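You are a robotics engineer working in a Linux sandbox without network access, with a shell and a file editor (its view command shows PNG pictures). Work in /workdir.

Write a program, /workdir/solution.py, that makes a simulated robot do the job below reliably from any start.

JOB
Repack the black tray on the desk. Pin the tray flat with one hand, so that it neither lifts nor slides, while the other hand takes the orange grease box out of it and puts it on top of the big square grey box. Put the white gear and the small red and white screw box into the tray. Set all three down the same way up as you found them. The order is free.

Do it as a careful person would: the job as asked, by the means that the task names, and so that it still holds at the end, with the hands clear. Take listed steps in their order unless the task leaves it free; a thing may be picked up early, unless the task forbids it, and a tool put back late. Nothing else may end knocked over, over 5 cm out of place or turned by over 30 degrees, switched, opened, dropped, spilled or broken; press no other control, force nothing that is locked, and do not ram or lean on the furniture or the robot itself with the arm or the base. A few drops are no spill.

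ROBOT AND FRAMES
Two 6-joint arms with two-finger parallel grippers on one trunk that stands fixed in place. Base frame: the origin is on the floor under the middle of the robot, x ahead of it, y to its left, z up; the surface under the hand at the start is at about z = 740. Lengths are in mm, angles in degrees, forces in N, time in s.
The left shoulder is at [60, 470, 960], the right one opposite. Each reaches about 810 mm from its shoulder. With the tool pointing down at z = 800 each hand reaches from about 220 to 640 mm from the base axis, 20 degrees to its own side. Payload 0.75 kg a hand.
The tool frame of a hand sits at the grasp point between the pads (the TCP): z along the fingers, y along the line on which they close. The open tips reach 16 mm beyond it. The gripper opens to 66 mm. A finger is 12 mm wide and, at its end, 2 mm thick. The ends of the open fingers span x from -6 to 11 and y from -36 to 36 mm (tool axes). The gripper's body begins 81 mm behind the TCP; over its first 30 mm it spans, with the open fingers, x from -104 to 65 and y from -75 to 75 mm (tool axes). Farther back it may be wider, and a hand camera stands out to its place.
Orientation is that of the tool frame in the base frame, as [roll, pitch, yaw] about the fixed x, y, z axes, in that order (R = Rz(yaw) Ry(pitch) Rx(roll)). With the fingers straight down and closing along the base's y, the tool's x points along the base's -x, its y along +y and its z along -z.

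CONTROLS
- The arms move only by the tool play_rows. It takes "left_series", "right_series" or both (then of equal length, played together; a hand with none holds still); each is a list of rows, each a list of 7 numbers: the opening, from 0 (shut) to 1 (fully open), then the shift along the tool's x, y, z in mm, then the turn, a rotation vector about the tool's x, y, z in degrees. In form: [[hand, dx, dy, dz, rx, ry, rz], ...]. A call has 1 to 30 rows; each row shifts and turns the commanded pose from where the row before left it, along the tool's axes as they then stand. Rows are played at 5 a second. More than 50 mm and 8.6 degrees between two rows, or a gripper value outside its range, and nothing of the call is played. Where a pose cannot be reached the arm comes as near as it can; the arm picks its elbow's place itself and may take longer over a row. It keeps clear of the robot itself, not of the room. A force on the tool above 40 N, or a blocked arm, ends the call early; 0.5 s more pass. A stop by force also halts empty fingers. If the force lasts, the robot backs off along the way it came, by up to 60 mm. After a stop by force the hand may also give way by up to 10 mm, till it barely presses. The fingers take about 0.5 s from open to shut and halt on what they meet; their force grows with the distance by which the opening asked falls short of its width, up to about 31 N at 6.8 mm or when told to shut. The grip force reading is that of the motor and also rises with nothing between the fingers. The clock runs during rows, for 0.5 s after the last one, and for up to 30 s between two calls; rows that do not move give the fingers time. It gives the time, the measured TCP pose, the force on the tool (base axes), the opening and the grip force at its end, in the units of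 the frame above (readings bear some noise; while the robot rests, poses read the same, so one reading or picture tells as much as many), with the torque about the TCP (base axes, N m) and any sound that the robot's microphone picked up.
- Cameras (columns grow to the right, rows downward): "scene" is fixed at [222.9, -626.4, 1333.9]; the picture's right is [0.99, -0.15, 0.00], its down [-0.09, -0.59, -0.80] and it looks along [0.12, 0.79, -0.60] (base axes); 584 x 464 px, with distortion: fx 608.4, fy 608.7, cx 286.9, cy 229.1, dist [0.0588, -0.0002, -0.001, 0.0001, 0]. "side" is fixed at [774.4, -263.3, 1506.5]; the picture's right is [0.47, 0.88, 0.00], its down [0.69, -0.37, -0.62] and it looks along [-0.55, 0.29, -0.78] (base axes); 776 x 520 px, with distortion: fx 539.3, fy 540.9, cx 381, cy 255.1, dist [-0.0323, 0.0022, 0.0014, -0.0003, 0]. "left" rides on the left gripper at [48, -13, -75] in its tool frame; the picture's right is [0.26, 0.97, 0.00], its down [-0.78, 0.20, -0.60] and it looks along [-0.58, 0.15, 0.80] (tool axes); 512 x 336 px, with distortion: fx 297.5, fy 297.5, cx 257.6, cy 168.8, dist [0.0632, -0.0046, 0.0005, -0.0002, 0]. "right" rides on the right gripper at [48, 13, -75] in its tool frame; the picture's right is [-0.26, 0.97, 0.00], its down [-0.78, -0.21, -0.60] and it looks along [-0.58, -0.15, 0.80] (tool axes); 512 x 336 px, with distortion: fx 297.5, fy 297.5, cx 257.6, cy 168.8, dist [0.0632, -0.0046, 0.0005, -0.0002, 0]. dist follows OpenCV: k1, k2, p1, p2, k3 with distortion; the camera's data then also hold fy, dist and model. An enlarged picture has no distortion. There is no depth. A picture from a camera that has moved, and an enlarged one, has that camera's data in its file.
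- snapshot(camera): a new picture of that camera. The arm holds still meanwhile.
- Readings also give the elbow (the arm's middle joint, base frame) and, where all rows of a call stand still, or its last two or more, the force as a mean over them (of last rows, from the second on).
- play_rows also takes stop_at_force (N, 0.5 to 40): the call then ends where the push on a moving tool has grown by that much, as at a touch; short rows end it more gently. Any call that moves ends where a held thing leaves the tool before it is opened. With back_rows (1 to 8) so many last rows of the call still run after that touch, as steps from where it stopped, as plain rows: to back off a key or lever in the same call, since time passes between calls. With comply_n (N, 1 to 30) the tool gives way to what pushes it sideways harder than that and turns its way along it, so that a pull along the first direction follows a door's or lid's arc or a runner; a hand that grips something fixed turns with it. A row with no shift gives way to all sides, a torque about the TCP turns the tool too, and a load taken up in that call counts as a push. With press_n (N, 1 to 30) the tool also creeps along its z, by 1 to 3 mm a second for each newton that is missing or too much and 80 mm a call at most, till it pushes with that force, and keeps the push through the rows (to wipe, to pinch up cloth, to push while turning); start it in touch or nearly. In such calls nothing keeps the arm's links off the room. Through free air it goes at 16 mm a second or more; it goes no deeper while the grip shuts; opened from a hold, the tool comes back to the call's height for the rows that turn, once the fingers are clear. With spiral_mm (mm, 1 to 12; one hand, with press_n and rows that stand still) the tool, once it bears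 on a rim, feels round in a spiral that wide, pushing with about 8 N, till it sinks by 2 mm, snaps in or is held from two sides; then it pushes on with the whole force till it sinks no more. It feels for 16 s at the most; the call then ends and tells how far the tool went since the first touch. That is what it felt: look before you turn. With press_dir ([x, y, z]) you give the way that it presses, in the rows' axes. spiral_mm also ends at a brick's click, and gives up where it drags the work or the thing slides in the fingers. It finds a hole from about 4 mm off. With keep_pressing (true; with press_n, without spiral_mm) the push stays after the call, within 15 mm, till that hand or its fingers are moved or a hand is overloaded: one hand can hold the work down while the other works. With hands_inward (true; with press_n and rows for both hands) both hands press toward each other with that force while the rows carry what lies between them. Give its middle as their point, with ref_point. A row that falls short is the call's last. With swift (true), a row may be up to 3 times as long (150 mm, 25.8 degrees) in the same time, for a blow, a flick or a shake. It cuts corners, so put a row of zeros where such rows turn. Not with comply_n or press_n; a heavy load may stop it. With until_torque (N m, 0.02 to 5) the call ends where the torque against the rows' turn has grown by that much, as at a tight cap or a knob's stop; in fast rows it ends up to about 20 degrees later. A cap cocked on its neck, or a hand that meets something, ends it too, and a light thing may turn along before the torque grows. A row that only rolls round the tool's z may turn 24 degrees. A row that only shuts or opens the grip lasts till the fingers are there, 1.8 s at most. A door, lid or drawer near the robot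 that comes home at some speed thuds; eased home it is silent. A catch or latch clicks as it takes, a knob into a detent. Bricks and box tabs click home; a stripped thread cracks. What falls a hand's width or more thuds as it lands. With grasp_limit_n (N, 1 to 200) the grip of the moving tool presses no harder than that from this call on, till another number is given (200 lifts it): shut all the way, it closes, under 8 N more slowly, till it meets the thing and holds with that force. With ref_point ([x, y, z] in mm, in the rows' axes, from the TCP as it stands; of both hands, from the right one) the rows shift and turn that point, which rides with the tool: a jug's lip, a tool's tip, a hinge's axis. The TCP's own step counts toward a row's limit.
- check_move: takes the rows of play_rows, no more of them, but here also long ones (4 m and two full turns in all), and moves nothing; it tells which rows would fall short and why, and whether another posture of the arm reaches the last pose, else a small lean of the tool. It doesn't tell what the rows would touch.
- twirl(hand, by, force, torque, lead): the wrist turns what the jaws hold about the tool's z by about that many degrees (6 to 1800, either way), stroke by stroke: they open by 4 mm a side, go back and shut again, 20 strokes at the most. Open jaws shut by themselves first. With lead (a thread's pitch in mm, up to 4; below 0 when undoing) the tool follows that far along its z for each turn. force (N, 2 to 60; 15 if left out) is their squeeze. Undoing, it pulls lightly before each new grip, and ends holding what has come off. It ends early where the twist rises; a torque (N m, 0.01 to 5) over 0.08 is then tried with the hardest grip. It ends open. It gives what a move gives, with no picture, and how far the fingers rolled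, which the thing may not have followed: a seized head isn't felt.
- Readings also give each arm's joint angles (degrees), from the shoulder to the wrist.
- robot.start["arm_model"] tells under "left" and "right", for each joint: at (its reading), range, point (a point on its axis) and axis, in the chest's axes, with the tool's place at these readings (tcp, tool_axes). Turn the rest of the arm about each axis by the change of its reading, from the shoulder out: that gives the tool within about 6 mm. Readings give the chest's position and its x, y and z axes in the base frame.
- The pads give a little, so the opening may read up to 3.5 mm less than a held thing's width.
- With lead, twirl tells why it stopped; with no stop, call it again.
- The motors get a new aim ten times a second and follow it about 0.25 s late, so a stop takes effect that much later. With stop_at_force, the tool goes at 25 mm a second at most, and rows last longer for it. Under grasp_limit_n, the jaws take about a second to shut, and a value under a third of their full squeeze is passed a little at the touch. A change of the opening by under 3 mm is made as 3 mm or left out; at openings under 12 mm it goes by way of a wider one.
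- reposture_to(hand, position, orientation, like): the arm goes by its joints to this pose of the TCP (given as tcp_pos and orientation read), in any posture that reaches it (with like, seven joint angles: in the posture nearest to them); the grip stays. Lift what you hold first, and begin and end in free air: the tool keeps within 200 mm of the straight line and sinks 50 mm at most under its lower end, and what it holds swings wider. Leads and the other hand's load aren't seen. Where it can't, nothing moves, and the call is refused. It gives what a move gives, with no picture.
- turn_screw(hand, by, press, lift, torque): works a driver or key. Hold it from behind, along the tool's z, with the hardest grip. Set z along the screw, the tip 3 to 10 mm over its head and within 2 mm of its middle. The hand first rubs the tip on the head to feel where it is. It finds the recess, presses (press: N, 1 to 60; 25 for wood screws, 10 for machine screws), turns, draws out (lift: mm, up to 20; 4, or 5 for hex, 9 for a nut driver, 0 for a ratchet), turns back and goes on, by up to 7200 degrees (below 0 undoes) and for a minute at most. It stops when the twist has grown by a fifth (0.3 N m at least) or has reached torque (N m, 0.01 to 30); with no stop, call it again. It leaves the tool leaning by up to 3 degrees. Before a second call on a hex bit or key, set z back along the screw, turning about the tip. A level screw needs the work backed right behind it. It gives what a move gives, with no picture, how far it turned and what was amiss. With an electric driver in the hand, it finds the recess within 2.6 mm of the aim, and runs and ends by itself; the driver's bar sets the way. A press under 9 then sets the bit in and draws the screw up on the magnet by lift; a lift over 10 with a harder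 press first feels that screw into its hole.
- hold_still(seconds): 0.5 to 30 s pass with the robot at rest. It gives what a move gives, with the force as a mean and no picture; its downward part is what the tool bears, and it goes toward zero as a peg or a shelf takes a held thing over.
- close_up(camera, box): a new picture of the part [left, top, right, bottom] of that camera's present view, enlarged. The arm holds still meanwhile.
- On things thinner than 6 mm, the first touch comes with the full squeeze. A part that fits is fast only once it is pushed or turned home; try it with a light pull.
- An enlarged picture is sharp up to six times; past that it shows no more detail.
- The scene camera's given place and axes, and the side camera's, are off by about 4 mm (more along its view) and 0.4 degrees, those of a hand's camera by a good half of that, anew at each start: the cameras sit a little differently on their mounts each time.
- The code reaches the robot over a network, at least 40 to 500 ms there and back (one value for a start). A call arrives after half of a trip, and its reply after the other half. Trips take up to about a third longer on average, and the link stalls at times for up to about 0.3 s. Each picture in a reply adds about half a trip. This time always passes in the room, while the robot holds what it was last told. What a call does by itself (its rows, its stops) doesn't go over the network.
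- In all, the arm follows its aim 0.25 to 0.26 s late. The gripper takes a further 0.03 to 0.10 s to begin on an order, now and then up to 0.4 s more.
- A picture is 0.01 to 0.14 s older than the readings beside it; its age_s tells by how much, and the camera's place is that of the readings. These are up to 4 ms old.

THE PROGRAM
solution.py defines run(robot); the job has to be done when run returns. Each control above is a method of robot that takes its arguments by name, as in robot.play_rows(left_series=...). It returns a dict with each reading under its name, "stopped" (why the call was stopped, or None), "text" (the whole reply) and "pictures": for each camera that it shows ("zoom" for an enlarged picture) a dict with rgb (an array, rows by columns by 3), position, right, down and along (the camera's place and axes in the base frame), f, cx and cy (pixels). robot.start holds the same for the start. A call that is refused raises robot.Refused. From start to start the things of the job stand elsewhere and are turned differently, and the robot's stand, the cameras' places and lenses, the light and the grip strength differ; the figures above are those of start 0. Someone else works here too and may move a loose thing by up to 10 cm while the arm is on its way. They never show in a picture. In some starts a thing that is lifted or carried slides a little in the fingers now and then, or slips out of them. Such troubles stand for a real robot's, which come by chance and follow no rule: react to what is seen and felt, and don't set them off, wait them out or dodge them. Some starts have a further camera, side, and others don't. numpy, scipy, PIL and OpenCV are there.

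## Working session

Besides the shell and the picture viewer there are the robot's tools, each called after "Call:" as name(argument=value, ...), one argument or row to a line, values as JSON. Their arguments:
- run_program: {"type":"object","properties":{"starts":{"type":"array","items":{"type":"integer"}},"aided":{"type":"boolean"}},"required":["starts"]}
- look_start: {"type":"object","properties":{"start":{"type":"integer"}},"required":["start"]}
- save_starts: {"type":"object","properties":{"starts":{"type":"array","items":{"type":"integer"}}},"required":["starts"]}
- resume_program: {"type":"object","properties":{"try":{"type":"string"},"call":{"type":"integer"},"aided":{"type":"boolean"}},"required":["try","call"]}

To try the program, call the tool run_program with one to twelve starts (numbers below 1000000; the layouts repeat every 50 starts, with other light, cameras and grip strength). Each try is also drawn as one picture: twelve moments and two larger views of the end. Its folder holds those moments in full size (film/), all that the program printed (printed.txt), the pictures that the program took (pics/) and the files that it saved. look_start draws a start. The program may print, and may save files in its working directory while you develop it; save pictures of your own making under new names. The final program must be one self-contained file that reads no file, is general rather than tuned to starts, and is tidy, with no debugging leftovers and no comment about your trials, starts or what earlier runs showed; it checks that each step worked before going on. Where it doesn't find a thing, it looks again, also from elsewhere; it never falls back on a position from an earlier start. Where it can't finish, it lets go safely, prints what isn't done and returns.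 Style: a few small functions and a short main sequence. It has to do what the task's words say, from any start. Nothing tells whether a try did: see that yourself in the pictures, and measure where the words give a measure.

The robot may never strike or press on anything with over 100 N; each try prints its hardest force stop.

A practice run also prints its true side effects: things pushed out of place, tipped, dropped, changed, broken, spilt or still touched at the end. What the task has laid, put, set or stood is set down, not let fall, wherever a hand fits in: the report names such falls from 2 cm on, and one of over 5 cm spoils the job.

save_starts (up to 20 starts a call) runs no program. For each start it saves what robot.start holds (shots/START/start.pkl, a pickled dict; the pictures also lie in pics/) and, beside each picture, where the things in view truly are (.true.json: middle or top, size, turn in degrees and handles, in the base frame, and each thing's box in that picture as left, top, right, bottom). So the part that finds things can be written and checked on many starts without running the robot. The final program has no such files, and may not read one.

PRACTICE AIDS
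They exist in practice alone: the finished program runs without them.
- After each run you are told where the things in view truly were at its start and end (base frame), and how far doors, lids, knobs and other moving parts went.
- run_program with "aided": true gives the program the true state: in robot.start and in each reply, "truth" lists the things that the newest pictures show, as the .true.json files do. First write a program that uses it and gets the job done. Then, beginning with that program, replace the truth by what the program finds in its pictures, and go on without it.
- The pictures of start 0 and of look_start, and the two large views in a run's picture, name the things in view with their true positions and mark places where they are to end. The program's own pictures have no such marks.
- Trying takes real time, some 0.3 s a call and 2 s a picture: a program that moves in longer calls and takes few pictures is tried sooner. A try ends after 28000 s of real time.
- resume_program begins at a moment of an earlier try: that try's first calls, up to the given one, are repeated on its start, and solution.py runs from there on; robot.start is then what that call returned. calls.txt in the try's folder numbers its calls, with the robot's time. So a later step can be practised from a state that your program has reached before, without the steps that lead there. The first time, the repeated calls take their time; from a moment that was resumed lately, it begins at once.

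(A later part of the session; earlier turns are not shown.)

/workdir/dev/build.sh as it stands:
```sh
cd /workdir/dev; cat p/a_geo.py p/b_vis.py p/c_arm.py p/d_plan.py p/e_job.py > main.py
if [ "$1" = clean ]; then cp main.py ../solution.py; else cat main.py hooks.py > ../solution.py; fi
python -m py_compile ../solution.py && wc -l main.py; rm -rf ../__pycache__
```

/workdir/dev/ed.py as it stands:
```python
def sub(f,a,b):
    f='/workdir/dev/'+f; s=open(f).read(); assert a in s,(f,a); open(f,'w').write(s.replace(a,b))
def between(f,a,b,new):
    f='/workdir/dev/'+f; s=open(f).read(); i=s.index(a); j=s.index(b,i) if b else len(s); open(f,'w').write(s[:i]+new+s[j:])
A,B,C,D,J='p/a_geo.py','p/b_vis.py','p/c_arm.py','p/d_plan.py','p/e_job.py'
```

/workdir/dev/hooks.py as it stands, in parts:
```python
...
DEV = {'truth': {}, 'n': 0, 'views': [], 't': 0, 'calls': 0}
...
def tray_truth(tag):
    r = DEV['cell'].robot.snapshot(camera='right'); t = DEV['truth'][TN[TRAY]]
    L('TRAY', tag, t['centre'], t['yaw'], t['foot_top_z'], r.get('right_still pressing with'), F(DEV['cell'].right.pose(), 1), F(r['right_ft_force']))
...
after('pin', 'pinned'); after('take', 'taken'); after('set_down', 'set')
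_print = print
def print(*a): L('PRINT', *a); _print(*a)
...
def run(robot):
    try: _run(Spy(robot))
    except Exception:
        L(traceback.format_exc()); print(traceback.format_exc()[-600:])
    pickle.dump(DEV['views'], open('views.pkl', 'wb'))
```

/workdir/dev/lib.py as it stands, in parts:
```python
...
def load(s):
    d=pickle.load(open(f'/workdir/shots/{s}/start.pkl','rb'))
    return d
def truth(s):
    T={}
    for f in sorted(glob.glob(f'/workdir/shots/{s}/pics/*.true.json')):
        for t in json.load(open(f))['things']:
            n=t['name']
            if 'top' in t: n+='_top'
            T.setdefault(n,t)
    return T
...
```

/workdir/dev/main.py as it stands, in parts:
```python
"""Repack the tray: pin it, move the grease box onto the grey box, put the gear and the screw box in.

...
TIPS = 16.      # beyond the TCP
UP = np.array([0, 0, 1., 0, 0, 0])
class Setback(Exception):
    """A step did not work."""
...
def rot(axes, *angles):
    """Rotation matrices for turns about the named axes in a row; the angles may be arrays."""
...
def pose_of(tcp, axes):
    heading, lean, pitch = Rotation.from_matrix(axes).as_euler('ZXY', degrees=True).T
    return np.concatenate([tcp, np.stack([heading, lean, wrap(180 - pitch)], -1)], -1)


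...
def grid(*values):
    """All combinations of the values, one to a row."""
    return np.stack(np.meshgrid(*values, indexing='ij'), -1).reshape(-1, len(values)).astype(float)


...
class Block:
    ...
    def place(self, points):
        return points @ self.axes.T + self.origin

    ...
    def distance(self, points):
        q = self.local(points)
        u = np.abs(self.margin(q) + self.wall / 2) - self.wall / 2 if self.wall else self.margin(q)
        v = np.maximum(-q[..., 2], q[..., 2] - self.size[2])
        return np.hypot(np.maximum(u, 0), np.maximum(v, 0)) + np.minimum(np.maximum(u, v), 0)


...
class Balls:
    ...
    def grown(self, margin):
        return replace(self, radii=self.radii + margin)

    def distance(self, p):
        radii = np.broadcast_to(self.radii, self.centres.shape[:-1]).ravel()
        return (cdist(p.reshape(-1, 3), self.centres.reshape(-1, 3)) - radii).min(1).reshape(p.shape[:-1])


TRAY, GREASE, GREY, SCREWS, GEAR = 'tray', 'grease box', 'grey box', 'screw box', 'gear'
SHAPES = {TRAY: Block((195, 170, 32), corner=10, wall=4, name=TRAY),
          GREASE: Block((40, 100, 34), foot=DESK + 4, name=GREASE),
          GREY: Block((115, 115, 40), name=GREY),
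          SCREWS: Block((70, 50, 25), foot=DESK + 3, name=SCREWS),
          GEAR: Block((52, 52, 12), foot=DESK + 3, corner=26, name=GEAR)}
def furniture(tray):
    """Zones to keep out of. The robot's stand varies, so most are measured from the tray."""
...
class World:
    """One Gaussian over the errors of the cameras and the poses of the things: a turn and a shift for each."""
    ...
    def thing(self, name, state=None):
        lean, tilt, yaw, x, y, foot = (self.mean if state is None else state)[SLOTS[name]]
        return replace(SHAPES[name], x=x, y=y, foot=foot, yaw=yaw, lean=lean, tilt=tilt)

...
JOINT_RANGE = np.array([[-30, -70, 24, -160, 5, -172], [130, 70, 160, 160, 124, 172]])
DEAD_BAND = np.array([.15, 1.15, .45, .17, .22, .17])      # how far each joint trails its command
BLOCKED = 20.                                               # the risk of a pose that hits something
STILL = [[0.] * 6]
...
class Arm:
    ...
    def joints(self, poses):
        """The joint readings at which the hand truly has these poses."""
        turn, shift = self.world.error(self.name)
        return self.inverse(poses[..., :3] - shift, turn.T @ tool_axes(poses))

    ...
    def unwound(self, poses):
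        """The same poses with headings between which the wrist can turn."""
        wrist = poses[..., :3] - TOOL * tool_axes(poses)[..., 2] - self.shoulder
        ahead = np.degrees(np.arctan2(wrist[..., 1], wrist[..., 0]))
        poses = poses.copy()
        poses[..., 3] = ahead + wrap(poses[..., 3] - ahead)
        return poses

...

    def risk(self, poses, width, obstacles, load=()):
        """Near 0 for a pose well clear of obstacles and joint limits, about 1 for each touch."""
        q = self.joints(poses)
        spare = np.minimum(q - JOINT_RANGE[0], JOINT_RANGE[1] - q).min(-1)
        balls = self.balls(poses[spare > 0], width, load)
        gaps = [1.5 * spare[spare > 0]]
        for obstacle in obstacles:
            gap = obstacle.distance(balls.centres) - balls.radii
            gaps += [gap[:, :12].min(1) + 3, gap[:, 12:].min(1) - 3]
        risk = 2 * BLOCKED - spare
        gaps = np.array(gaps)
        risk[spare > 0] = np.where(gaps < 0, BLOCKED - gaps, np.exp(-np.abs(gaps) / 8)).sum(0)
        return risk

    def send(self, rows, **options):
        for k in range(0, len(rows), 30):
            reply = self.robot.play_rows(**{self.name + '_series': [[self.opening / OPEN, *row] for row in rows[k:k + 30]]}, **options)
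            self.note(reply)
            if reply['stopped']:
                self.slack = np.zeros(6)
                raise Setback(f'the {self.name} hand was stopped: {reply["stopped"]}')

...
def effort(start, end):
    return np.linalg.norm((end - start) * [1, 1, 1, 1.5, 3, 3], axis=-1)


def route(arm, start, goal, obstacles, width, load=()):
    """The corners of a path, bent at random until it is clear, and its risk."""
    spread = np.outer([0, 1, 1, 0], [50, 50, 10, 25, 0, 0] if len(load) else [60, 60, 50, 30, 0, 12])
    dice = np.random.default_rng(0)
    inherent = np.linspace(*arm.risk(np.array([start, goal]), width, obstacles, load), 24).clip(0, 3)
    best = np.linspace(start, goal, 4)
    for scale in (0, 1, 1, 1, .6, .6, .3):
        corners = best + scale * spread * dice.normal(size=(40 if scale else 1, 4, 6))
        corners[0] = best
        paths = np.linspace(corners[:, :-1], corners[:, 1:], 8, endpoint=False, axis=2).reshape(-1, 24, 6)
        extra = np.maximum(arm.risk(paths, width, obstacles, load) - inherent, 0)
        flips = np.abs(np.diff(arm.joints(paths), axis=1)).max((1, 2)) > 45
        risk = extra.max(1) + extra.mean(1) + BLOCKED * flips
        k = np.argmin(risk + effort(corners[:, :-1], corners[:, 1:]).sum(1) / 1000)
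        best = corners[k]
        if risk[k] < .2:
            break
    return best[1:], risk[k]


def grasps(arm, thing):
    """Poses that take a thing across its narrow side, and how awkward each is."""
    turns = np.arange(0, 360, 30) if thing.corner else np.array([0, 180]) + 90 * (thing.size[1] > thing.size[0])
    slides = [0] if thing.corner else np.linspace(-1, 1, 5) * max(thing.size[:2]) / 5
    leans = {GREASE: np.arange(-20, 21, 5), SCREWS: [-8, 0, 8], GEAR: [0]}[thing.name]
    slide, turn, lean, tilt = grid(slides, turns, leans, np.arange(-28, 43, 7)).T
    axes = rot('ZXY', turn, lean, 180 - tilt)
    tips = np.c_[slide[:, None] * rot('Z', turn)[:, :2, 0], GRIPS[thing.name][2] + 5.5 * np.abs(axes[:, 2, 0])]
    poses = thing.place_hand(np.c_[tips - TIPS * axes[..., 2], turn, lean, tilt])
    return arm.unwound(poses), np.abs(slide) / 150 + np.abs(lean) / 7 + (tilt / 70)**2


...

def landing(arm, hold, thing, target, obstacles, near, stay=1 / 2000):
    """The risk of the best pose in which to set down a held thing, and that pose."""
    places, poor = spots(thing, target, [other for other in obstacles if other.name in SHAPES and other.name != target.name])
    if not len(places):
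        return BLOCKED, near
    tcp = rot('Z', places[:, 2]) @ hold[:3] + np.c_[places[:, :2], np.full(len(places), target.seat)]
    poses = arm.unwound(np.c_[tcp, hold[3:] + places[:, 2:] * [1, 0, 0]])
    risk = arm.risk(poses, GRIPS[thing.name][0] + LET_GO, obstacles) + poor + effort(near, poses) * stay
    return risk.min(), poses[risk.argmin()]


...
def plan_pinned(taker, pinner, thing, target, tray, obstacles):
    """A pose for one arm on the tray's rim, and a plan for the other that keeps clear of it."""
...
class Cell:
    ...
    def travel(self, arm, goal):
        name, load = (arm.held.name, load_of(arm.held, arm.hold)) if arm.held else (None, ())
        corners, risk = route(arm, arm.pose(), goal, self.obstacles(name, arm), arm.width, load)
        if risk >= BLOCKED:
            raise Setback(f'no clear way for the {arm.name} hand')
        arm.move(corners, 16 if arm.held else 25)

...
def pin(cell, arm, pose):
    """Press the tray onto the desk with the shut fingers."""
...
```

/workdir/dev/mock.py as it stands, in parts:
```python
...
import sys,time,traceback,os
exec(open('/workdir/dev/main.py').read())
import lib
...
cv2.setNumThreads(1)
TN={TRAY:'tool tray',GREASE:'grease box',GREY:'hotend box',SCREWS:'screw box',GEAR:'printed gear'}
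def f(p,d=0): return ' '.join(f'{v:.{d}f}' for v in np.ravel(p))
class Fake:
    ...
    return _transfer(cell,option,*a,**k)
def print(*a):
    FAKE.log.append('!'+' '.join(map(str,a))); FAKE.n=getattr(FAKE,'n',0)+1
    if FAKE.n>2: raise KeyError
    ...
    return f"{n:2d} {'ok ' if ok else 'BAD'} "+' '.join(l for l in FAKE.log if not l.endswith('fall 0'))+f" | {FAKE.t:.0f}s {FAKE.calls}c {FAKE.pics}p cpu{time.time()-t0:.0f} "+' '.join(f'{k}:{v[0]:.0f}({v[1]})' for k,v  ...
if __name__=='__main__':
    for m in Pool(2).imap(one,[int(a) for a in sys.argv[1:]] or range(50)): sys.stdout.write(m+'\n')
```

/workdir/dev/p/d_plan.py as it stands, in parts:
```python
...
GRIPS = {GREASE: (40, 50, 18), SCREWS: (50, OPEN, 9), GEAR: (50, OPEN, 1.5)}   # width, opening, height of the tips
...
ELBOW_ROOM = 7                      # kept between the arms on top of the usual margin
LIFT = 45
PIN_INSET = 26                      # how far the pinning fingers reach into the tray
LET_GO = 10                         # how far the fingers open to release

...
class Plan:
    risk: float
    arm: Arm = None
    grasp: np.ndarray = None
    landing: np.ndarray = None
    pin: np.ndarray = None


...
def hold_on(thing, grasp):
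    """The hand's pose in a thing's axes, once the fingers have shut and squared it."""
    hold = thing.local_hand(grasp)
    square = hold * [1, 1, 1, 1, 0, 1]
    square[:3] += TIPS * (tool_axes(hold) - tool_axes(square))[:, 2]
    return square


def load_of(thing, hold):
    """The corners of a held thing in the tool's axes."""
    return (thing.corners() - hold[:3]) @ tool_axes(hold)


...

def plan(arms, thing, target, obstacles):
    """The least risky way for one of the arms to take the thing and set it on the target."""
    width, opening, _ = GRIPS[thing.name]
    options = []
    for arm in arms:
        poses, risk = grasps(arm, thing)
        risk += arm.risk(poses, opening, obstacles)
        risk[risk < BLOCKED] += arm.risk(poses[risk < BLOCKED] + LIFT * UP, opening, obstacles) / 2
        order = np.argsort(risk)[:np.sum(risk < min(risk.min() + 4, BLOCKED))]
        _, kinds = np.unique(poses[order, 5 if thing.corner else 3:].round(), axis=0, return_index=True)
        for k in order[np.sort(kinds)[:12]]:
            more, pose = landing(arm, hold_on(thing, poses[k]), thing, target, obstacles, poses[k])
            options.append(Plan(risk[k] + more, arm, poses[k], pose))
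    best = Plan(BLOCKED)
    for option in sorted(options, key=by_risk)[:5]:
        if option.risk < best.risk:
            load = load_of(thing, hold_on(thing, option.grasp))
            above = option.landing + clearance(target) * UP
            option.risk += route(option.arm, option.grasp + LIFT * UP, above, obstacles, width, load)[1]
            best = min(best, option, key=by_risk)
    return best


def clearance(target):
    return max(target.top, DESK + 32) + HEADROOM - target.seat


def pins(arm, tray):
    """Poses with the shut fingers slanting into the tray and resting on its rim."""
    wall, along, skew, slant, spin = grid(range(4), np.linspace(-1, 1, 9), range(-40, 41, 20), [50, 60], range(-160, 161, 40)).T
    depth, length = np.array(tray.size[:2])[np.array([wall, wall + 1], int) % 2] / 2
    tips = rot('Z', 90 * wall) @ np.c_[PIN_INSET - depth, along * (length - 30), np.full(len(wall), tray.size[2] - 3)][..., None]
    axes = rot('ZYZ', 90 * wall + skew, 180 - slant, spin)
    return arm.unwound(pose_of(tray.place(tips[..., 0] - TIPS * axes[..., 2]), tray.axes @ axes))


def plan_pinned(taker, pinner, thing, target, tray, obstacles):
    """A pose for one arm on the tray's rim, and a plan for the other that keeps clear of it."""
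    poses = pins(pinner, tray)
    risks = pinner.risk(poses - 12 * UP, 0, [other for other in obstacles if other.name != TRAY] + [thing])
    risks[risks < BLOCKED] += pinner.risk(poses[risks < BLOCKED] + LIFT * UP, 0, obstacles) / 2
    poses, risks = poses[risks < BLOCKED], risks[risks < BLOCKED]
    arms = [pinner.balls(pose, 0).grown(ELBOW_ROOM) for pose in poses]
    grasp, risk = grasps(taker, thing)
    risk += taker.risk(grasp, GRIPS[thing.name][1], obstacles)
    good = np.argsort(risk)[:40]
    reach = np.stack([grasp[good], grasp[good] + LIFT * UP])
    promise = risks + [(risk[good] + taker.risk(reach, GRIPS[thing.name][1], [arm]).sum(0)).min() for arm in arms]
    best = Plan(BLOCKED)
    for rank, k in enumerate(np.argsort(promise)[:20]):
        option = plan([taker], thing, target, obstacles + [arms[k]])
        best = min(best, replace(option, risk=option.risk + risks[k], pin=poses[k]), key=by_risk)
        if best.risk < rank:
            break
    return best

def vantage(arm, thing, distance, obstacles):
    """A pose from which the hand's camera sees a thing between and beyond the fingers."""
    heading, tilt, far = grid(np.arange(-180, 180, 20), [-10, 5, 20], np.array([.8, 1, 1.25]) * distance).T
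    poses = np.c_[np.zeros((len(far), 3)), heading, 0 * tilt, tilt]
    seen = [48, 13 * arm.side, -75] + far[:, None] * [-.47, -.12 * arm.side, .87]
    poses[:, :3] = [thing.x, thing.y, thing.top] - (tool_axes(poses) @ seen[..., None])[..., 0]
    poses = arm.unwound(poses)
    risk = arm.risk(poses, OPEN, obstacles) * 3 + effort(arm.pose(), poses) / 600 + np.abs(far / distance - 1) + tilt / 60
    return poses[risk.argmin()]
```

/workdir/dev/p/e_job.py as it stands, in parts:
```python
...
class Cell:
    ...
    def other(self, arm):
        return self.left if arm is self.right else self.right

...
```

```bash
cd /workdir/dev; python - <<'E'
from ed import *
between(C,"    def risk(self","    def send(",'''    def risk(self, poses, width, obstacles, load=()):
        """Near 0 for a pose well clear of obstacles and joint limits, 1 for each graze, and steeply more beyond."""
        q = self.joints(poses)
        spare = np.minimum(q - JOINT_RANGE[0], JOINT_RANGE[1] - q).min(-1)
        balls = self.balls(poses[spare > 0], width, load)
        gaps = [1.5 * spare[spare > 0]]
        for obstacle in obstacles:
            gap = obstacle.distance(balls.centres) - balls.radii
            gaps += [gap[:, :12].min(1) + 3, gap[:, 12:].min(1) - 4]
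        risk, gaps = 3 * BLOCKED - spare, np.array(gaps)
        risk[spare > 0] = np.where(gaps < 0, 1 - 2 * gaps, np.exp(-np.abs(gaps) / 8)).sum(0)
        return risk

''')
sub(C,"BLOCKED = 20. ","BLOCKED = 12. ")
between(D,"def route(","def grasps(",'''def route(arm, start, goal, obstacles, width, load=()):
    """The corners of a path, bent at random until it is clear, and how much riskier it is than its ends."""
    spread = np.outer([0, 1, 1, 0], [50, 50, 10, 20, 0, 0] if len(load) else [60, 60, 50, 30, 0, 12])
    dice = np.random.default_rng(0)
    inherent = np.linspace(*arm.risk(np.array([start, goal]), width, obstacles, load), 36)
    best = np.linspace(start, goal, 4)
    for turn, scale in enumerate([0] + [1, .5, 1, .25] * 4):
        corners = best + scale * spread * dice.normal(size=(30 if scale else 1, 4, 6))
        corners[0] = best
        paths = np.linspace(corners[:, :-1], corners[:, 1:], 12, endpoint=False, axis=2).reshape(-1, 36, 6)
        risks = arm.risk(paths, width, obstacles, load)
        flips = np.abs(np.diff(arm.joints(paths), axis=1)).max((1, 2)) > 35
        extra = (risks - inherent).max(1) + BLOCKED * flips
        k = np.argmin(extra + risks.mean(1) + effort(corners[:, :-1], corners[:, 1:]).sum(1) / 500)
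        best = corners[k]
        if extra[k] < .15 + turn**2 / 100:
            break
    return best[1:], extra[k]


''')
sub(D,"stay=1 / 2000","stay=1 / 600")
sub(J,"        if risk >= BLOCKED:\n            raise Setback(f'no clear","        if risk > BLOCKED / 2:\n            raise Setback(f'no clear")
E
cat > t_plan.py <<'E'
import sys,time
exec(open('/workdir/dev/main.py').read())
import lib
from multiprocessing import Pool
TN={TRAY:'tool tray',GREASE:'grease box',GREY:'hotend box',SCREWS:'screw box',GEAR:'printed gear'}
RN=['desk','plat','printer','handle','plinth','whisky','decant','cat','cat','paw']
def f(p,d=0): return ' '.join(f'{v:.{d}f}' for v in np.ravel(p)).replace('-0 ','0 ')
def gaps(arm,pose,w,obs,lim=9,skip=()):
    b=arm.balls(pose,w); q=arm.joints(pose); sp=np.minimum(q-JOINT_RANGE[0],JOINT_RANGE[1]-q); o=[f'J{sp.argmin()+1}:{sp.min():.0f}'] if sp.min()<6 else []
    for i,ob in enumerate(obs):
        g=ob.distance(b.centres)-b.radii; n=(ob.name or RN[i])[:6]
        if n in skip: g[:24]=99
        if g.min()<lim: o.append(f'{n}#{g.argmin()}:{g.min():.0f}')
    return ' '.join(o)
def setup(n):
    class R: start=lib.load(n)
    tr=lib.truth(n); w=World(); L,Rr=Arm(R,w,'left'),Arm(R,w,'right')
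    T={m:replace(SHAPES[m],x=tr[k]['centre'][0],y=tr[k]['centre'][1],yaw=tr[k]['yaw']) for m,k in TN.items()}
    return L,Rr,T,furniture(T[TRAY])
def one(n):
    L,Rr,T,room=setup(n); t0=time.time(); obs=room+[t for m,t in T.items() if m!=GREASE]
    o=plan_pinned(L,Rr,T[GREASE],T[GREY],T[TRAY],obs); tc=np.array([T[TRAY].x,T[TRAY].y])
    head=f'{n:2d} T{f(tc)} g{f([T[GREASE].x,T[GREASE].y]-tc)} G{f([T[GREY].x,T[GREY].y]-tc)} {time.time()-t0:.0f}s'
    if not o.arm: return head+' NONE'
    pb=[Rr.balls(o.pin,0)]
    return head+f' r{o.risk:.1f} pin[{f(o.pin[:2]-tc)} {f(o.pin[3:])}] {gaps(Rr,o.pin,0,obs+[T[GREASE]],9,("tray",))} | [{f(o.grasp[3:])}] {gaps(L,o.grasp,50,obs+pb,15,("tray",))} | {o.landing[3]:.0f} {gaps(L,o.landing,50,obs+pb,15)}'
if __name__=='__main__':
    for m in Pool(2).imap(one,[int(a) for a in sys.argv[1:]] or range(50)): print(m,flush=True)
E
sh build.sh; export OMP_NUM_THREADS=1 OPENBLAS_NUM_THREADS=1; time python t_plan.py
```

```text
949 main.py
 0 T540 67 g-10 -62 G-223 117 65s r6.9 pin[-73 -34 -23 34 53] J2:5 grease#0:2 | [0 -5 28] J2:2 arm#43:14 | -119 
 1 T540 117 g-10 -62 G-187 -15 10s r8.7 pin[-68 -75 68 -29 42] grease#2:-3 | [0 -10 21] arm#30:14 | -81 arm#39:14
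 2 T490 117 g-10 -62 G-168 94 44s r3.4 pin[-72 -38 -3 34 53] grease#0:2 | [0 0 14]  | -33 
 3 T490 117 g-10 -62 G-213 35 17s r3.8 pin[-71 -21 -55 49 12] J6:4 | [0 0 14]  | -46 
 4 T540 167 g-10 -62 G-186 168 5s r4.6 pin[-72 -72 43 -34 53] J2:3 grease#0:-3 | [0 0 7]  | -56 
 5 T540 67 g-10 -62 G-201 155 53s r5.7 pin[-71 -34 132 -42 -31] grease#3:2 | [0 0 35] J2:2 arm#42:13 | -68 
 6 T490 117 g-10 -62 G-193 -18 8s r7.6 pin[-70 -76 40 0 60] grease#0:-4 | [0 0 14]  | -84 
 7 T490 117 g-10 -62 G-185 -11 6s r6.9 pin[-70 -76 63 -34 53] screw #36:8 grease#2:-3 | [0 0 14]  | -102 arm#39:14
 8 T490 117 g-10 -62 G-210 138 45s r3.5 pin[-71 -21 -55 49 12] J6:4 | [0 0 7]  | 14 
 9 T540 67 g-10 -62 G-209 73 30s r6.8 pin[-70 -76 63 -34 53] J4:5 grease#2:-3 | [0 -10 21] J2:5 | 10 
10 T490 117 g-10 -62 G-176 162 50s r4.3 pin[-71 -21 -55 49 12] J6:4 | [0 0 21]  | 75 
11 T490 117 g-10 -62 G-182 58 13s r3.8 pin[-71 -4 -55 49 12] J2:4 | [0 0 14]  | -64 
12 T540 117 g-10 -62 G-191 136 6s r4.3 pin[-72 -38 -3 34 53] grease#0:2 | [0 0 21]  | 58 
13 T540 124 g11 62 G-167 -37 3s r4.4 pin[-47 -82 -6 49 12]  | [-181 -15 -14] printe#24:13 | -174 
14 T490 117 g-10 -62 G-196 -5 8s r6.5 pin[-70 -43 40 0 60] grease#4:-1 | [0 0 14]  | 101 
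15 T490 117 g-10 -62 G-207 138 48s r4.3 pin[-71 -21 152 -42 -31]  | [0 0 14]  | -49 
16 T490 117 g-10 -62 G-194 -1 13s r6.5 pin[-70 -43 40 0 60] grey b#36:8 grease#4:-1 | [0 0 14]  | 98 
17 T540 117 g-10 -62 G-189 121 8s r4.3 pin[-72 -38 -3 34 53] grease#0:2 | [0 0 21]  | -90 
18 T540 67 g-10 -62 G-211 24 9s r6.9 pin[-70 -76 63 -34 53] J4:5 grease#2:-3 | [0 -10 21] J2:5 | -41 
19 T490 117 g-10 -62 G-188 66 35s r4.0 pin[-72 -38 -3 34 53] grease#0:2 | [0 -5 7]  | -11 
20 T490 167 g-10 -62 G-205 -34 8s r6.9 pin[-68 -75 68 -29 42] grease#2:-3 | [-180 0 7] J2:5 | -75 
21 T490 167 g-10 -62 G-195 137 7s r4.5 pin[-70 -43 63 -34 53] grease#6:0 | [-180 0 14] J2:6 | -118 
22 T490 117 g-10 -62 G-196 157 49s r3.9 pin[-71 -21 -55 49 12] J6:4 | [0 0 7]  | 52 
23 T490 117 g-10 -62 G-182 72 15s r3.6 pin[-71 -21 -55 49 12] J6:4 | [0 0 21]  | -37 
24 T490 167 g-10 -62 G-178 -6 7s r6.0 pin[-70 -76 63 -34 53] grease#2:-3 | [0 0 14]  | -118 arm#21:13
25 T540 67 g-10 -62 G-179 21 7s r7.2 pin[-70 -76 63 -34 53] J4:5 grease#2:-3 | [0 -15 21]  | -46 
26 T490 117 g-10 -62 G-209 138 47s r3.7 pin[-71 -21 -55 49 12] J6:4 | [0 0 7]  | -17 
27 T459 106 g62 -9 G-193 25 13s r5.5 pin[-66 -72 -41 42 -31]  | [91 -20 7] desk#3:13 whisky#30:8 | 41 
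28 T467 118 g-13 -62 G-170 148 47s r3.3 pin[-72 -34 149 -42 -31] grease#3:2 | [-3 0 7]  | -48 
29 T490 167 g-10 -62 G-205 156 10s r4.3 pin[-72 -72 43 -34 53] grease#0:-3 | [0 0 14]  | -88 
30 T472 125 g-13 -62 G-183 45 5s r3.7 pin[-72 -17 -58 49 12] J6:4 | [-3 0 7]  | -63 
31 T490 167 g-10 -62 G-196 75 16s r4.9 pin[-71 -72 -112 42 -31] grease#3:-3 | [0 0 7] whisky#39:10 | -39 
32 T540 67 g-10 -62 G-202 91 59s r8.5 pin[-73 -34 -23 34 53] J2:5 grease#0:2 | [0 -5 28] J2:2 arm#43:14 | -79 
33 T525 101 g-62 11 G-197 108 3s r2.1 pin[-22 -70 -63 42 -31]  | [-91 0 7]  | -118 
34 T540 67 g-10 -62 G-209 -26 8s r8.6 pin[-70 -43 40 0 60] grey b#36:4 grease#4:-1 | [0 -15 14] J2:3 | -197 
35 T490 117 g-10 -62 G-199 106 50s r4.1 pin[-71 -21 -55 49 12] J6:4 | [0 0 21]  | 42 
36 T540 117 g-10 -62 G-215 -13 15s r7.5 pin[-68 -75 68 -29 42] grease#2:-3 | [0 -10 14]  | -194 
37 T540 117 g-10 -62 G-168 -39 2s NONE
38 T490 167 g-10 -62 G-171 -36 1s r10.0 pin[-68 -75 12 29 42] grease#0:-5 | [-180 5 14]  | -44 
39 T475 119 g14 61 G-200 97 14s r4.2 pin[-73 -70 8 29 42]  | [-184 -15 -7] printe#24:14 | -198 
40 T540 117 g-10 -62 G-186 152 9s r4.3 pin[-72 -38 -3 34 53] grease#0:2 | [0 0 21]  | 68 
41 T540 117 g-10 -62 G-177 148 20s r4.6 pin[-72 -38 43 -34 53] grease#2:2 | [0 0 21]  | -68 
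42 T490 117 g-10 -62 G-179 -27 6s r8.0 pin[-68 -42 12 29 42] grease#4:-2 | [-180 15 7]  | -30 
43 T490 117 g-10 -62 G-213 75 34s r3.5 pin[-72 -38 -3 34 53] grease#0:2 | [0 0 14]  | 15 
44 T478 125 g-7 -63 G-181 55 28s r4.2 pin[-70 -8 -52 49 12] J2:6 | [3 0 7] arm#36:15 | -48 
45 T490 117 g-10 -62 G-218 123 37s r3.7 pin[-71 -21 -55 49 12] J6:4 | [0 0 7]  | 38 
46 T490 117 g-10 -62 G-223 54 34s r3.8 pin[-72 -72 43 -34 53] grease#0:-3 | [0 0 7]  | -11 
47 T520 65 g62 -9 G-196 17 5s r5.8 pin[-70 -72 -4 49 12]  | [-89 20 7] J2:6 desk#2:13 printe#47:15 whisky#29:14 | -121 
48 T490 117 g-10 -62 G-184 4 12s r6.3 pin[-70 -43 40 0 60] grease#4:-1 | [0 0 14]  | 88 
49 T490 117 g-10 -62 G-177 62 9s r3.4 pin[-71 -21 -55 49 12] J6:4 | [0 0 7]  | -37 
real	8m48.988s
user	16m14.885s
sys	0m49.659s
```

```bash
cd /workdir/dev; python - <<'E'
from ed import *
between(D,"def plan(arms","def clearance(",'''def options(arm, thing, target, obstacles):
    """Ways for an arm to take a thing and set it on the target, as far as the two ends go."""
    poses, risk = grasps(arm, thing)
    risk += arm.risk(poses, GRIPS[thing.name][1], obstacles)
    risk[risk < BLOCKED] += arm.risk(poses[risk < BLOCKED] + LIFT * UP, GRIPS[thing.name][1], obstacles) / 2
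    order = np.argsort(risk)[:np.sum(risk < min(risk.min() + 4, BLOCKED))]
    _, kinds = np.unique(poses[order, 5 if thing.corner else 3:].round(), axis=0, return_index=True)
    for k in order[np.sort(kinds)[:8]]:
        more, pose = landing(arm, hold_on(thing, poses[k]), thing, target, obstacles, poses[k])
        yield Plan(risk[k] + more, arm, poses[k], pose, obstacles)


def choose(candidates, thing, target):
    """The least risky plan, once the way between its ends is counted too."""
    best = Plan(BLOCKED)
    for option in sorted(candidates, key=by_risk)[:8]:
        if option.risk + .5 < best.risk:
            load, above = load_of(thing, hold_on(thing, option.grasp)), option.landing + clearance(target) * UP
            option.risk += route(option.arm, option.grasp + LIFT * UP, above, option.obstacles, GRIPS[thing.name][0], load)[1]
            best = min(best, option, key=by_risk)
    return best


def plan(arms, thing, target, obstacles):
    return choose([option for arm in arms for option in options(arm, thing, target, obstacles)], thing, target)


''')
sub(D,"    pin: np.ndarray = None","    obstacles: list = None\n    pin: np.ndarray = None")
between(D,"def pins(","def vantage(",'''def pins(arm, tray):
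    """Poses with the shut fingers slanting into the tray and resting on its rim, and how unsure each is."""
    wall, along, inset, skew, slant, spin = grid(range(4), np.linspace(-1, 1, 9), [12, 19, 26], range(-60, 61, 20), [50, 60],
                                                 range(-120, 121, 30)).T
    depth, length = np.array(tray.size)[np.array([wall, wall + 1], int) % 2] / 2
    tips = rot('Z', 90 * wall) @ np.c_[inset - depth, along * (length - 14), tray.size[2] + 6 - inset / 3][..., None]
    axes = rot('ZYZ', 90 * wall + skew, 180 - slant, spin)
    return arm.unwound(pose_of(tray.place(tips[..., 0] - TIPS * axes[..., 2]), tray.axes @ axes)), 4 * np.exp(-inset / 8)


def plan_pinned(taker, pinner, thing, target, tray, obstacles):
    """A pose for one arm on the tray's rim, and a plan for the other that keeps clear of it."""
    poses, risks = pins(pinner, tray)
    around = replace(thing, size=np.add(thing.size, [10, 10, 0]))
    risks += pinner.risk(poses - 10 * UP, 0, [other for other in obstacles if other.name != TRAY] + [around])
    order = np.argsort(risks)[:min(np.sum(risks < BLOCKED / 2), 400)]
    poses, risks = poses[order], risks[order] + pinner.risk(poses[order] + LIFT * UP, 0, obstacles) / 2
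    arms = [pinner.balls(pose, 0).grown(ELBOW_ROOM) for pose in poses]
    free = sorted(options(taker, thing, target, obstacles), key=by_risk)
    ends = np.array([[option.grasp, option.grasp + LIFT * UP, option.landing] for option in free]).reshape(-1, 3, 6)
    promise = risks + [(taker.risk(ends, GRIPS[thing.name][1], [arm]).clip(0, [BLOCKED, 6, 3]).sum(1)
                        + [option.risk for option in free]).min(initial=BLOCKED * 9) for arm in arms]
    return choose([replace(option, risk=option.risk + risks[k], pin=poses[k]) for k in np.argsort(promise)[:10]
                   for option in options(taker, thing, target, obstacles + [arms[k]])], thing, target)


''')
sub(D,"PIN_INSET = 26                      # how far the pinning fingers reach into the tray\n","")
sub('hooks.py',"_print = print","""_pd = Arm.press_down
def pd(s, f):
    if 'truth' in DEV['reply']: tray_truth('hover')
    _pd(s, f)
Arm.press_down = pd
_print = print""")
E
sh build.sh; export OMP_NUM_THREADS=1 OPENBLAS_NUM_THREADS=1; time python t_plan.py 0 1 2 4 6 7 9 12 20 32 34 37 38 42
```

```text
949 main.py
 0 T540 67 g-10 -62 G-223 117 3s r4.9 pin[-83 -78 30 0 60] grease#0:8 | [0 -10 21]  | 61 
 1 T540 117 g-10 -62 G-187 -15 3s r4.2 pin[-80 -96 19 49 41]  | [0 0 21]  | -6 
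 2 T490 117 g-10 -62 G-168 94 4s r3.2 pin[-83 -78 30 0 60] grease#0:8 | [0 0 14]  | -33 
 4 T540 167 g-10 -62 G-186 168 4s r3.3 pin[-83 -78 14 26 56] grease#0:8 | [0 0 7]  | -56 
 6 T490 117 g-10 -62 G-193 -18 4s r3.7 pin[-82 -85 10 23 46] grease#0:7 | [0 0 7]  | -39 
 7 T490 117 g-10 -62 G-185 -11 3s r3.6 pin[-82 -85 -102 42 -31] grease#1:9 | [0 0 7]  | -42 
 9 T540 67 g-10 -62 G-209 73 3s r4.6 pin[-83 -85 46 -26 56] grease#0:9 | [0 -5 21] J2:5 | 10 
12 T540 117 g-10 -62 G-191 136 4s r3.4 pin[-83 -78 14 26 56] grease#0:8 | [0 0 14] J2:6 | 58 
20 T490 167 g-10 -62 G-205 -34 3s r3.9 pin[-82 -92 10 23 46] grease#1:8 | [0 0 7]  | -30 
32 T540 67 g-10 -62 G-202 91 3s r4.7 pin[63 -95 -40 50 0]  | [0 0 35]  | 56 
34 T540 67 g-10 -62 G-209 -26 3s r4.5 pin[63 -95 -82 42 -31]  | [0 0 28]  | 28 
37 T540 117 g-10 -62 G-168 -39 2s r4.5 pin[-76 -92 29 49 41] grease#0:5 | [0 0 21]  | -6 
38 T490 167 g-10 -62 G-171 -36 3s r4.0 pin[-76 -92 70 0 60] grease#0:7 | [0 0 7]  | 1 
42 T490 117 g-10 -62 G-179 -27 3s r3.8 pin[-76 -92 70 0 60] grease#0:7 | [0 0 7]  | 0 
real	0m23.654s
user	0m43.205s
sys	0m1.254s
```

Call:
run_program(
  starts=[4,7,32],
  aided=true,
)

```text
start 4: the program crashed; ended at 0 s after 1 calls; force stops 0; side effects: none; picture: runs/012_start4/film.png
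truly, at the start (base frame, mm): tool tray middle [540.0, 167.0, 756.0], turned -90.0 degrees; grease box middle [530.0, 105.0, 761.0], turned -90.0 degrees; hotend box middle [354.0, 335.0, 760.0], turned 79.0 degrees; printed gear middle [351.0, -103.0, 753.0], turned 89.0 degrees; tool tray top [540.0, 167.0, 744.0], turned -90.0 degrees; screw box middle [289.0, -28.0, 755.0], turned -87.0 degrees; printer door middle [475.0, 460.0, 1046.0], turned to 0.0 degrees (shut 0.0, open 115.0); printer stop button middle [473.0, 455.0, 821.0], slid to -0.0 (shut 0.0, open 3.0); printer start button middle [473.0, 495.0, 821.0], slid to -0.0 (shut 0.0, open 3.0); filament tube middle [650.0, 268.0, 1297.0]; build plate middle [644.0, 475.0, 916.0], turned -90.0 degrees; decanter stopper middle [735.0, 128.0, 1104.0], turned -75.0 degrees; bodkin middle [500.0, 36.0, 747.0], turned 5.0 degrees; decanter middle [735.0, 126.0, 999.0], turned -75.0 degrees; printer heated bed middle [677.0, 475.0, 908.0], slid to -0.0 (shut 0.0, open 252.0); printer model dial middle [463.0, 560.0, 818.0], turned to -60.0 degrees (shut -60.0, open 60.0)
truly, at the end (base frame, mm): tool tray middle [540.0, 167.0, 756.0], turned -90.0 degrees; grease box middle [530.0, 105.0, 761.0], turned -90.0 degrees; hotend box middle [354.0, 335.0, 760.0], turned 79.0 degrees; printed gear middle [351.0, -103.0, 753.0], turned 89.0 degrees; tool tray top [540.0, 167.0, 744.0], turned -90.0 degrees; screw box middle [289.0, -28.0, 755.0], turned -87.0 degrees; printer door middle [475.0, 460.0, 1046.0], turned to 0.0 degrees (shut 0.0, open 115.0); printer stop button middle [473.0, 455.0, 821.0], slid to -0.0 (shut 0.0, open 3.0); printer start button middle [473.0, 495.0, 821.0], slid to -0.0 (shut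 0.0, open 3.0); filament tube middle [650.0, 268.0, 1297.0]; build plate middle [644.0, 475.0, 916.0], turned -90.0 degrees; decanter stopper middle [735.0, 128.0, 1104.0], turned -75.0 degrees; bodkin middle [500.0, 36.0, 747.0], turned 5.0 degrees; decanter middle [735.0, 126.0, 999.0], turned -75.0 degrees; printer heated bed middle [677.0, 475.0, 908.0], slid to -0.0 (shut 0.0, open 252.0); printer model dial middle [463.0, 560.0, 818.0], turned to -60.0 degrees (shut -60.0, open 60.0)
truly, parts that move: printer door turns from 0 (shut) to 115 (open) degrees: 0 at the start, 0 to 0 on the way, 0 at the end; printer stop button slides from 0 (shut) to 3 (open) mm: -0 at the start, -0 to -0 on the way, -0 at the end; printer start button slides from 0 (shut) to 3 (open) mm: -0 at the start, -0 to -0 on the way, -0 at the end; printer heated bed slides from 0 (shut) to 252 (open) mm: -0 at the start, -0 to -0 on the way, -0 at the end; printer model dial turns from -60 (shut) to 60 (open) degrees: -60 at the start, -60 to -60 on the way, -60 at the end
Traceback (most recent call last):
  File "solution.py", line 1034, in run
    try: _run(Spy(robot))
         ~~~~^^^^^^^^^^^^
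  File "solution.py", line 936, in run
    missing = survey(cell, [GREY, SCREWS, GREASE, GEAR], map(cell.view, cell.fixed))
  File "solution.py", line 770, in survey
    missing = [name for name in missing if not spot(cell, view, name)]
                                               ~~~~^^^^^^^^^^^^^^^^^^
  File "solution.py", line 783, in spot
    if not recognise(view, replace(SHAPES[name], x=420, y=60), 330):
           ~~~~~~~~~^^^^^^^^^^^^^^^^^^^^^^^^^^^^^^^^^^^^^^^^^^^^^^^
  File "solution.py", line 986, in recognise
    L(f"see#{DEV['n']}", view.camera, thing.name, reach, 'OK' if ok else 'NO', ' '.join('(%.2f %d %.2f %.0f %.2f)' % d for d in recognise.dbg), e)
    ~^^^^^^^^^^^^^^^^^^^^^^^^^^^^^^^^^^^^^^^^^^^^^^^^^^^^^^^^^^^^^^^^^^^^^^^^^^^^^^^^^^^^^^^^^^^^^^^^^^^^^^^^^^^^^^^^^^^^^^^^^^^^^^^^^^^^^^^^^^^^^
  File "solution.py", line 959, in L
    def L(*a): print(f"{DEV['calls']:3d} {DEV['t']:5.0f}", *a, file=LOGF, flush=True)
               ~~~~~^^^^^^^^^^^^^^^^^^^^^^^^^^^^^^^^^^^^^^^^^^^^^^^^^^^^^^^^^^^^^^^^^
TypeError: print() got an unexpected keyword argument 'file'

During handling of the above exception, another exception occurred:

Traceback (most recent call last):
  File "solution.py", line 1036, in run
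    L(traceback.format_exc()); print(traceback.format_exc()[-600:])
    ~^^^^^^^^^^^^^^^^^^^^^^^^
  File "solution.py", line 959, in L
    def L(*a): print(f"{DEV['calls']:3d} {DEV['t']:5.0f}", *a, file=LOGF, flush=True)
               ~~~~~^^^^^^^^^^^^^^^^^^^^^^^^^^^^^^^^^^^^^^^^^^^^^^^^^^^^^^^^^^^^^^^^^
TypeError: print() got an unexpected keyword argument 'file'

start 7: the program crashed; ended at 0 s after 1 calls; force stops 0; side effects: none; picture: runs/012_start7/film.png
truly, at the start (base frame, mm): tool tray middle [490.0, 117.0, 756.0], turned -90.0 degrees; grease box middle [480.0, 55.0, 761.0], turned -90.0 degrees; hotend box middle [305.0, 106.0, 760.0], turned -87.0 degrees; printed gear middle [412.0, -157.0, 753.0], turned 95.0 degrees; tool tray top [490.0, 117.0, 744.0], turned -90.0 degrees; screw box middle [326.0, -65.0, 755.0], turned -72.0 degrees; bodkin middle [450.0, -14.0, 747.0], turned 5.0 degrees; printer door middle [425.0, 410.0, 1046.0], turned to 0.0 degrees (shut 0.0, open 115.0); desk vise crank middle [610.0, -324.0, 933.0], turned to 0.0 degrees (shut 0.0, open 360.0); decanter middle [685.0, 76.0, 999.0], turned -75.0 degrees; printer stop button middle [424.0, 405.0, 821.0], slid to -0.0 (shut 0.0, open 3.0); ruler middle [530.0, -55.0, 745.0], turned -86.0 degrees; decanter stopper middle [685.0, 78.0, 1104.0], turned -75.0 degrees; whisky glass middle [649.0, 46.0, 799.0], turned -90.0 degrees; whisky stand middle [685.0, 76.0, 822.0], turned -90.0 degrees; printer start button middle [424.0, 445.0, 821.0], slid to -0.0 (shut 0.0, open 3.0)
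truly, at the end (base frame, mm): tool tray middle [490.0, 117.0, 756.0], turned -90.0 degrees; grease box middle [480.0, 55.0, 761.0], turned -90.0 degrees; hotend box middle [305.0, 106.0, 760.0], turned -87.0 degrees; printed gear middle [412.0, -157.0, 753.0], turned 95.0 degrees; tool tray top [490.0, 117.0, 744.0], turned -90.0 degrees; screw box middle [326.0, -65.0, 755.0], turned -72.0 degrees; bodkin middle [450.0, -14.0, 747.0], turned 5.0 degrees; printer door middle [425.0, 410.0, 1046.0], turned to 0.0 degrees (shut 0.0, open 115.0); desk vise crank middle [610.0, -324.0, 933.0], turned to 0.0 degrees (shut 0.0, open 360.0); decanter middle [685.0, 76.0, 999.0], turned -75.0 degrees; printer stop button middle [424.0, 405.0, 821.0], slid to -0.0 (shut 0.0, open 3.0); ruler middle [530.0, -55.0, 745.0], turned -86.0 degrees; decanter stopper middle [685.0, 78.0, 1104.0], turned -75.0 degrees; whisky glass middle [649.0, 46.0, 799.0], turned -90.0 degrees; whisky stand middle [685.0, 76.0, 822.0], turned -90.0 degrees; printer start button middle [424.0, 445.0, 821.0], slid to -0.0 (shut 0.0, open 3.0)
truly, parts that move: printer door turns from 0 (shut) to 115 (open) degrees: 0 at the start, 0 to 0 on the way, 0 at the end; desk vise crank turns from 0 (shut) to 360 (open) degrees: 0 at the start, 0 to 0 on the way, 0 at the end; printer stop button slides from 0 (shut) to 3 (open) mm: -0 at the start, -0 to -0 on the way, -0 at the end; printer start button slides from 0 (shut) to 3 (open) mm: -0 at the start, -0 to -0 on the way, -0 at the end
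Traceback (most recent call last):
  File "solution.py", line 1034, in run
    try: _run(Spy(robot))
         ~~~~^^^^^^^^^^^^
  File "solution.py", line 936, in run
    missing = survey(cell, [GREY, SCREWS, GREASE, GEAR], map(cell.view, cell.fixed))
  File "solution.py", line 770, in survey
    missing = [name for name in missing if not spot(cell, view, name)]
                                               ~~~~^^^^^^^^^^^^^^^^^^
  File "solution.py", line 783, in spot
    if not recognise(view, replace(SHAPES[name], x=420, y=60), 330):
           ~~~~~~~~~^^^^^^^^^^^^^^^^^^^^^^^^^^^^^^^^^^^^^^^^^^^^^^^
  File "solution.py", line 986, in recognise
    L(f"see#{DEV['n']}", view.camera, thing.name, reach, 'OK' if ok else 'NO', ' '.join('(%.2f %d %.2f %.0f %.2f)' % d for d in recognise.dbg), e)
    ~^^^^^^^^^^^^^^^^^^^^^^^^^^^^^^^^^^^^^^^^^^^^^^^^^^^^^^^^^^^^^^^^^^^^^^^^^^^^^^^^^^^^^^^^^^^^^^^^^^^^^^^^^^^^^^^^^^^^^^^^^^^^^^^^^^^^^^^^^^^^^
  File "solution.py", line 959, in L
    def L(*a): print(f"{DEV['calls']:3d} {DEV['t']:5.0f}", *a, file=LOGF, flush=True)
               ~~~~~^^^^^^^^^^^^^^^^^^^^^^^^^^^^^^^^^^^^^^^^^^^^^^^^^^^^^^^^^^^^^^^^^
TypeError: print() got an unexpected keyword argument 'file'

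During handling of the above exception, another exception occurred:

Traceback (most recent call last):
  File "solution.py", line 1036, in run
    L(traceback.format_exc()); print(traceback.format_exc()[-600:])
    ~^^^^^^^^^^^^^^^^^^^^^^^^
  File "solution.py", line 959, in L
    def L(*a): print(f"{DEV['calls']:3d} {DEV['t']:5.0f}", *a, file=LOGF, flush=True)
               ~~~~~^^^^^^^^^^^^^^^^^^^^^^^^^^^^^^^^^^^^^^^^^^^^^^^^^^^^^^^^^^^^^^^^^
TypeError: print() got an unexpected keyword argument 'file'

start 32: the program crashed; ended at 0 s after 1 calls; force stops 0; side effects: none; picture: runs/012_start32/film.png
truly, at the start (base frame, mm): tool tray middle [540.0, 67.0, 756.0], turned -90.0 degrees; grease box middle [530.0, 5.0, 761.0], turned -90.0 degrees; hotend box middle [338.0, 158.0, 760.0], turned -169.0 degrees; printed gear middle [407.0, -196.0, 753.0], turned 180.0 degrees; tool tray top [540.0, 67.0, 744.0], turned -90.0 degrees; screw box middle [382.0, -75.0, 755.0], turned 95.0 degrees; printer door middle [475.0, 360.0, 1046.0], turned to 0.0 degrees (shut 0.0, open 115.0); bodkin middle [500.0, -64.0, 747.0], turned 5.0 degrees; desk vise crank middle [660.0, -374.0, 933.0], turned to 0.0 degrees (shut 0.0, open 360.0); printer start button middle [474.0, 395.0, 821.0], slid to -0.0 (shut 0.0, open 3.0); ruler middle [580.0, -105.0, 745.0], turned -86.0 degrees; desk vise cam lever middle [676.0, -407.0, 904.0], turned to -0.0 degrees (shut 0.0, open 70.0); build plate middle [644.0, 375.0, 916.0], turned -90.0 degrees; decanter middle [735.0, 26.0, 999.0], turned -75.0 degrees; plush cat middle [437.0, -611.0, 853.0], turned -90.0 degrees; bead head hook middle [676.0, -464.0, 927.0], turned -90.0 degrees
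truly, at the end (base frame, mm): tool tray middle [540.0, 67.0, 756.0], turned -90.0 degrees; grease box middle [530.0, 5.0, 761.0], turned -90.0 degrees; hotend box middle [338.0, 158.0, 760.0], turned -169.0 degrees; printed gear middle [407.0, -196.0, 753.0], turned 180.0 degrees; tool tray top [540.0, 67.0, 744.0], turned -90.0 degrees; screw box middle [382.0, -75.0, 755.0], turned 95.0 degrees; printer door middle [475.0, 360.0, 1046.0], turned to 0.0 degrees (shut 0.0, open 115.0); bodkin middle [500.0, -64.0, 747.0], turned 5.0 degrees; desk vise crank middle [660.0, -374.0, 933.0], turned to 0.0 degrees (shut 0.0, open 360.0); printer start button middle [474.0, 395.0, 821.0], slid to -0.0 (shut 0.0, open 3.0); ruler middle [580.0, -105.0, 745.0], turned -86.0 degrees; desk vise cam lever middle [676.0, -407.0, 904.0], turned to -0.0 degrees (shut 0.0, open 70.0); build plate middle [644.0, 375.0, 916.0], turned -90.0 degrees; decanter middle [735.0, 26.0, 999.0], turned -75.0 degrees; plush cat middle [437.0, -611.0, 853.0], turned -90.0 degrees; bead head hook middle [676.0, -464.0, 927.0], turned -90.0 degrees
truly, parts that move: printer door turns from 0 (shut) to 115 (open) degrees: 0 at the start, 0 to 0 on the way, 0 at the end; desk vise crank turns from 0 (shut) to 360 (open) degrees: 0 at the start, 0 to 0 on the way, 0 at the end; printer start button slides from 0 (shut) to 3 (open) mm: -0 at the start, -0 to -0 on the way, -0 at the end; desk vise cam lever turns from 0 (shut) to 70 (open) degrees: -0 at the start, -0 to -0 on the way, -0 at the end
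Traceback (most recent call last):
  File "solution.py", line 1034, in run
    try: _run(Spy(robot))
         ~~~~^^^^^^^^^^^^
  File "solution.py", line 936, in run
    missing = survey(cell, [GREY, SCREWS, GREASE, GEAR], map(cell.view, cell.fixed))
  File "solution.py", line 770, in survey
    missing = [name for name in missing if not spot(cell, view, name)]
                                               ~~~~^^^^^^^^^^^^^^^^^^
  File "solution.py", line 783, in spot
    if not recognise(view, replace(SHAPES[name], x=420, y=60), 330):
           ~~~~~~~~~^^^^^^^^^^^^^^^^^^^^^^^^^^^^^^^^^^^^^^^^^^^^^^^
  File "solution.py", line 986, in recognise
    L(f"see#{DEV['n']}", view.camera, thing.name, reach, 'OK' if ok else 'NO', ' '.join('(%.2f %d %.2f %.0f %.2f)' % d for d in recognise.dbg), e)
    ~^^^^^^^^^^^^^^^^^^^^^^^^^^^^^^^^^^^^^^^^^^^^^^^^^^^^^^^^^^^^^^^^^^^^^^^^^^^^^^^^^^^^^^^^^^^^^^^^^^^^^^^^^^^^^^^^^^^^^^^^^^^^^^^^^^^^^^^^^^^^^
  File "solution.py", line 959, in L
    def L(*a): print(f"{DEV['calls']:3d} {DEV['t']:5.0f}", *a, file=LOGF, flush=True)
               ~~~~~^^^^^^^^^^^^^^^^^^^^^^^^^^^^^^^^^^^^^^^^^^^^^^^^^^^^^^^^^^^^^^^^^
TypeError: print() got an unexpected keyword argument 'file'

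During handling of the above exception, another exception occurred:

Traceback (most recent call last):
  File "solution.py", line 1036, in run
    L(traceback.format_exc()); print(traceback.format_exc()[-600:])
    ~^^^^^^^^^^^^^^^^^^^^^^^^
  File "solution.py", line 959, in L
    def L(*a): print(f"{DEV['calls']:3d} {DEV['t']:5.0f}", *a, file=LOGF, flush=True)
               ~~~~~^^^^^^^^^^^^^^^^^^^^^^^^^^^^^^^^^^^^^^^^^^^^^^^^^^^^^^^^^^^^^^^^^
TypeError: print() got an unexpected keyword argument 'file'
```

```bash
cd /workdir/dev; python - <<'E'
from ed import *
sub('hooks.py',"""def L(*a): print(f""","""_print = print
def L(*a): _print(f""")
sub('hooks.py',"_print = print\ndef print(*a)","def print(*a)")
sub('hooks.py',"print(traceback.format_exc()[-600:])","_print(traceback.format_exc()[-200:])")
E
cat > smoke.py <<'E'
"""Run the hooked build against the mock robot with truth-based recognition, to catch slips in the hooks."""
import os,sys,re
os.makedirs('/tmp/smoke',exist_ok=True); sys.path.insert(0,'/workdir/dev'); os.chdir('/tmp/smoke')
src=open('/workdir/dev/mock.py').read().split("if __name__")[0]; exec(src)
FAKE=Fake(2); del print
_r=Fake.reply
def reply(s):
    r=_r(s); r['truth']=[dict(name=TN[m],centre=[t.x,t.y,t.foot+10],yaw=t.yaw,foot_top_z=[t.foot,t.top]) for m,t in s.T.items()]; return r
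Fake.reply=reply
exec(open('/workdir/dev/hooks.py').read()); run(FAKE)
s=open('log.txt').read(); sys.stdout.write('smoke: '+(s[s.index('Traceback'):][-900:] if 'Traceback' in s else f'ok {len(s.splitlines())} lines')+'\n')
E
sh build.sh; export OMP_NUM_THREADS=1 OPENBLAS_NUM_THREADS=1; time python smoke.py
```

```text
949 main.py
smoke: ok 106 lines
real	0m9.314s
user	0m8.819s
sys	0m0.248s
```

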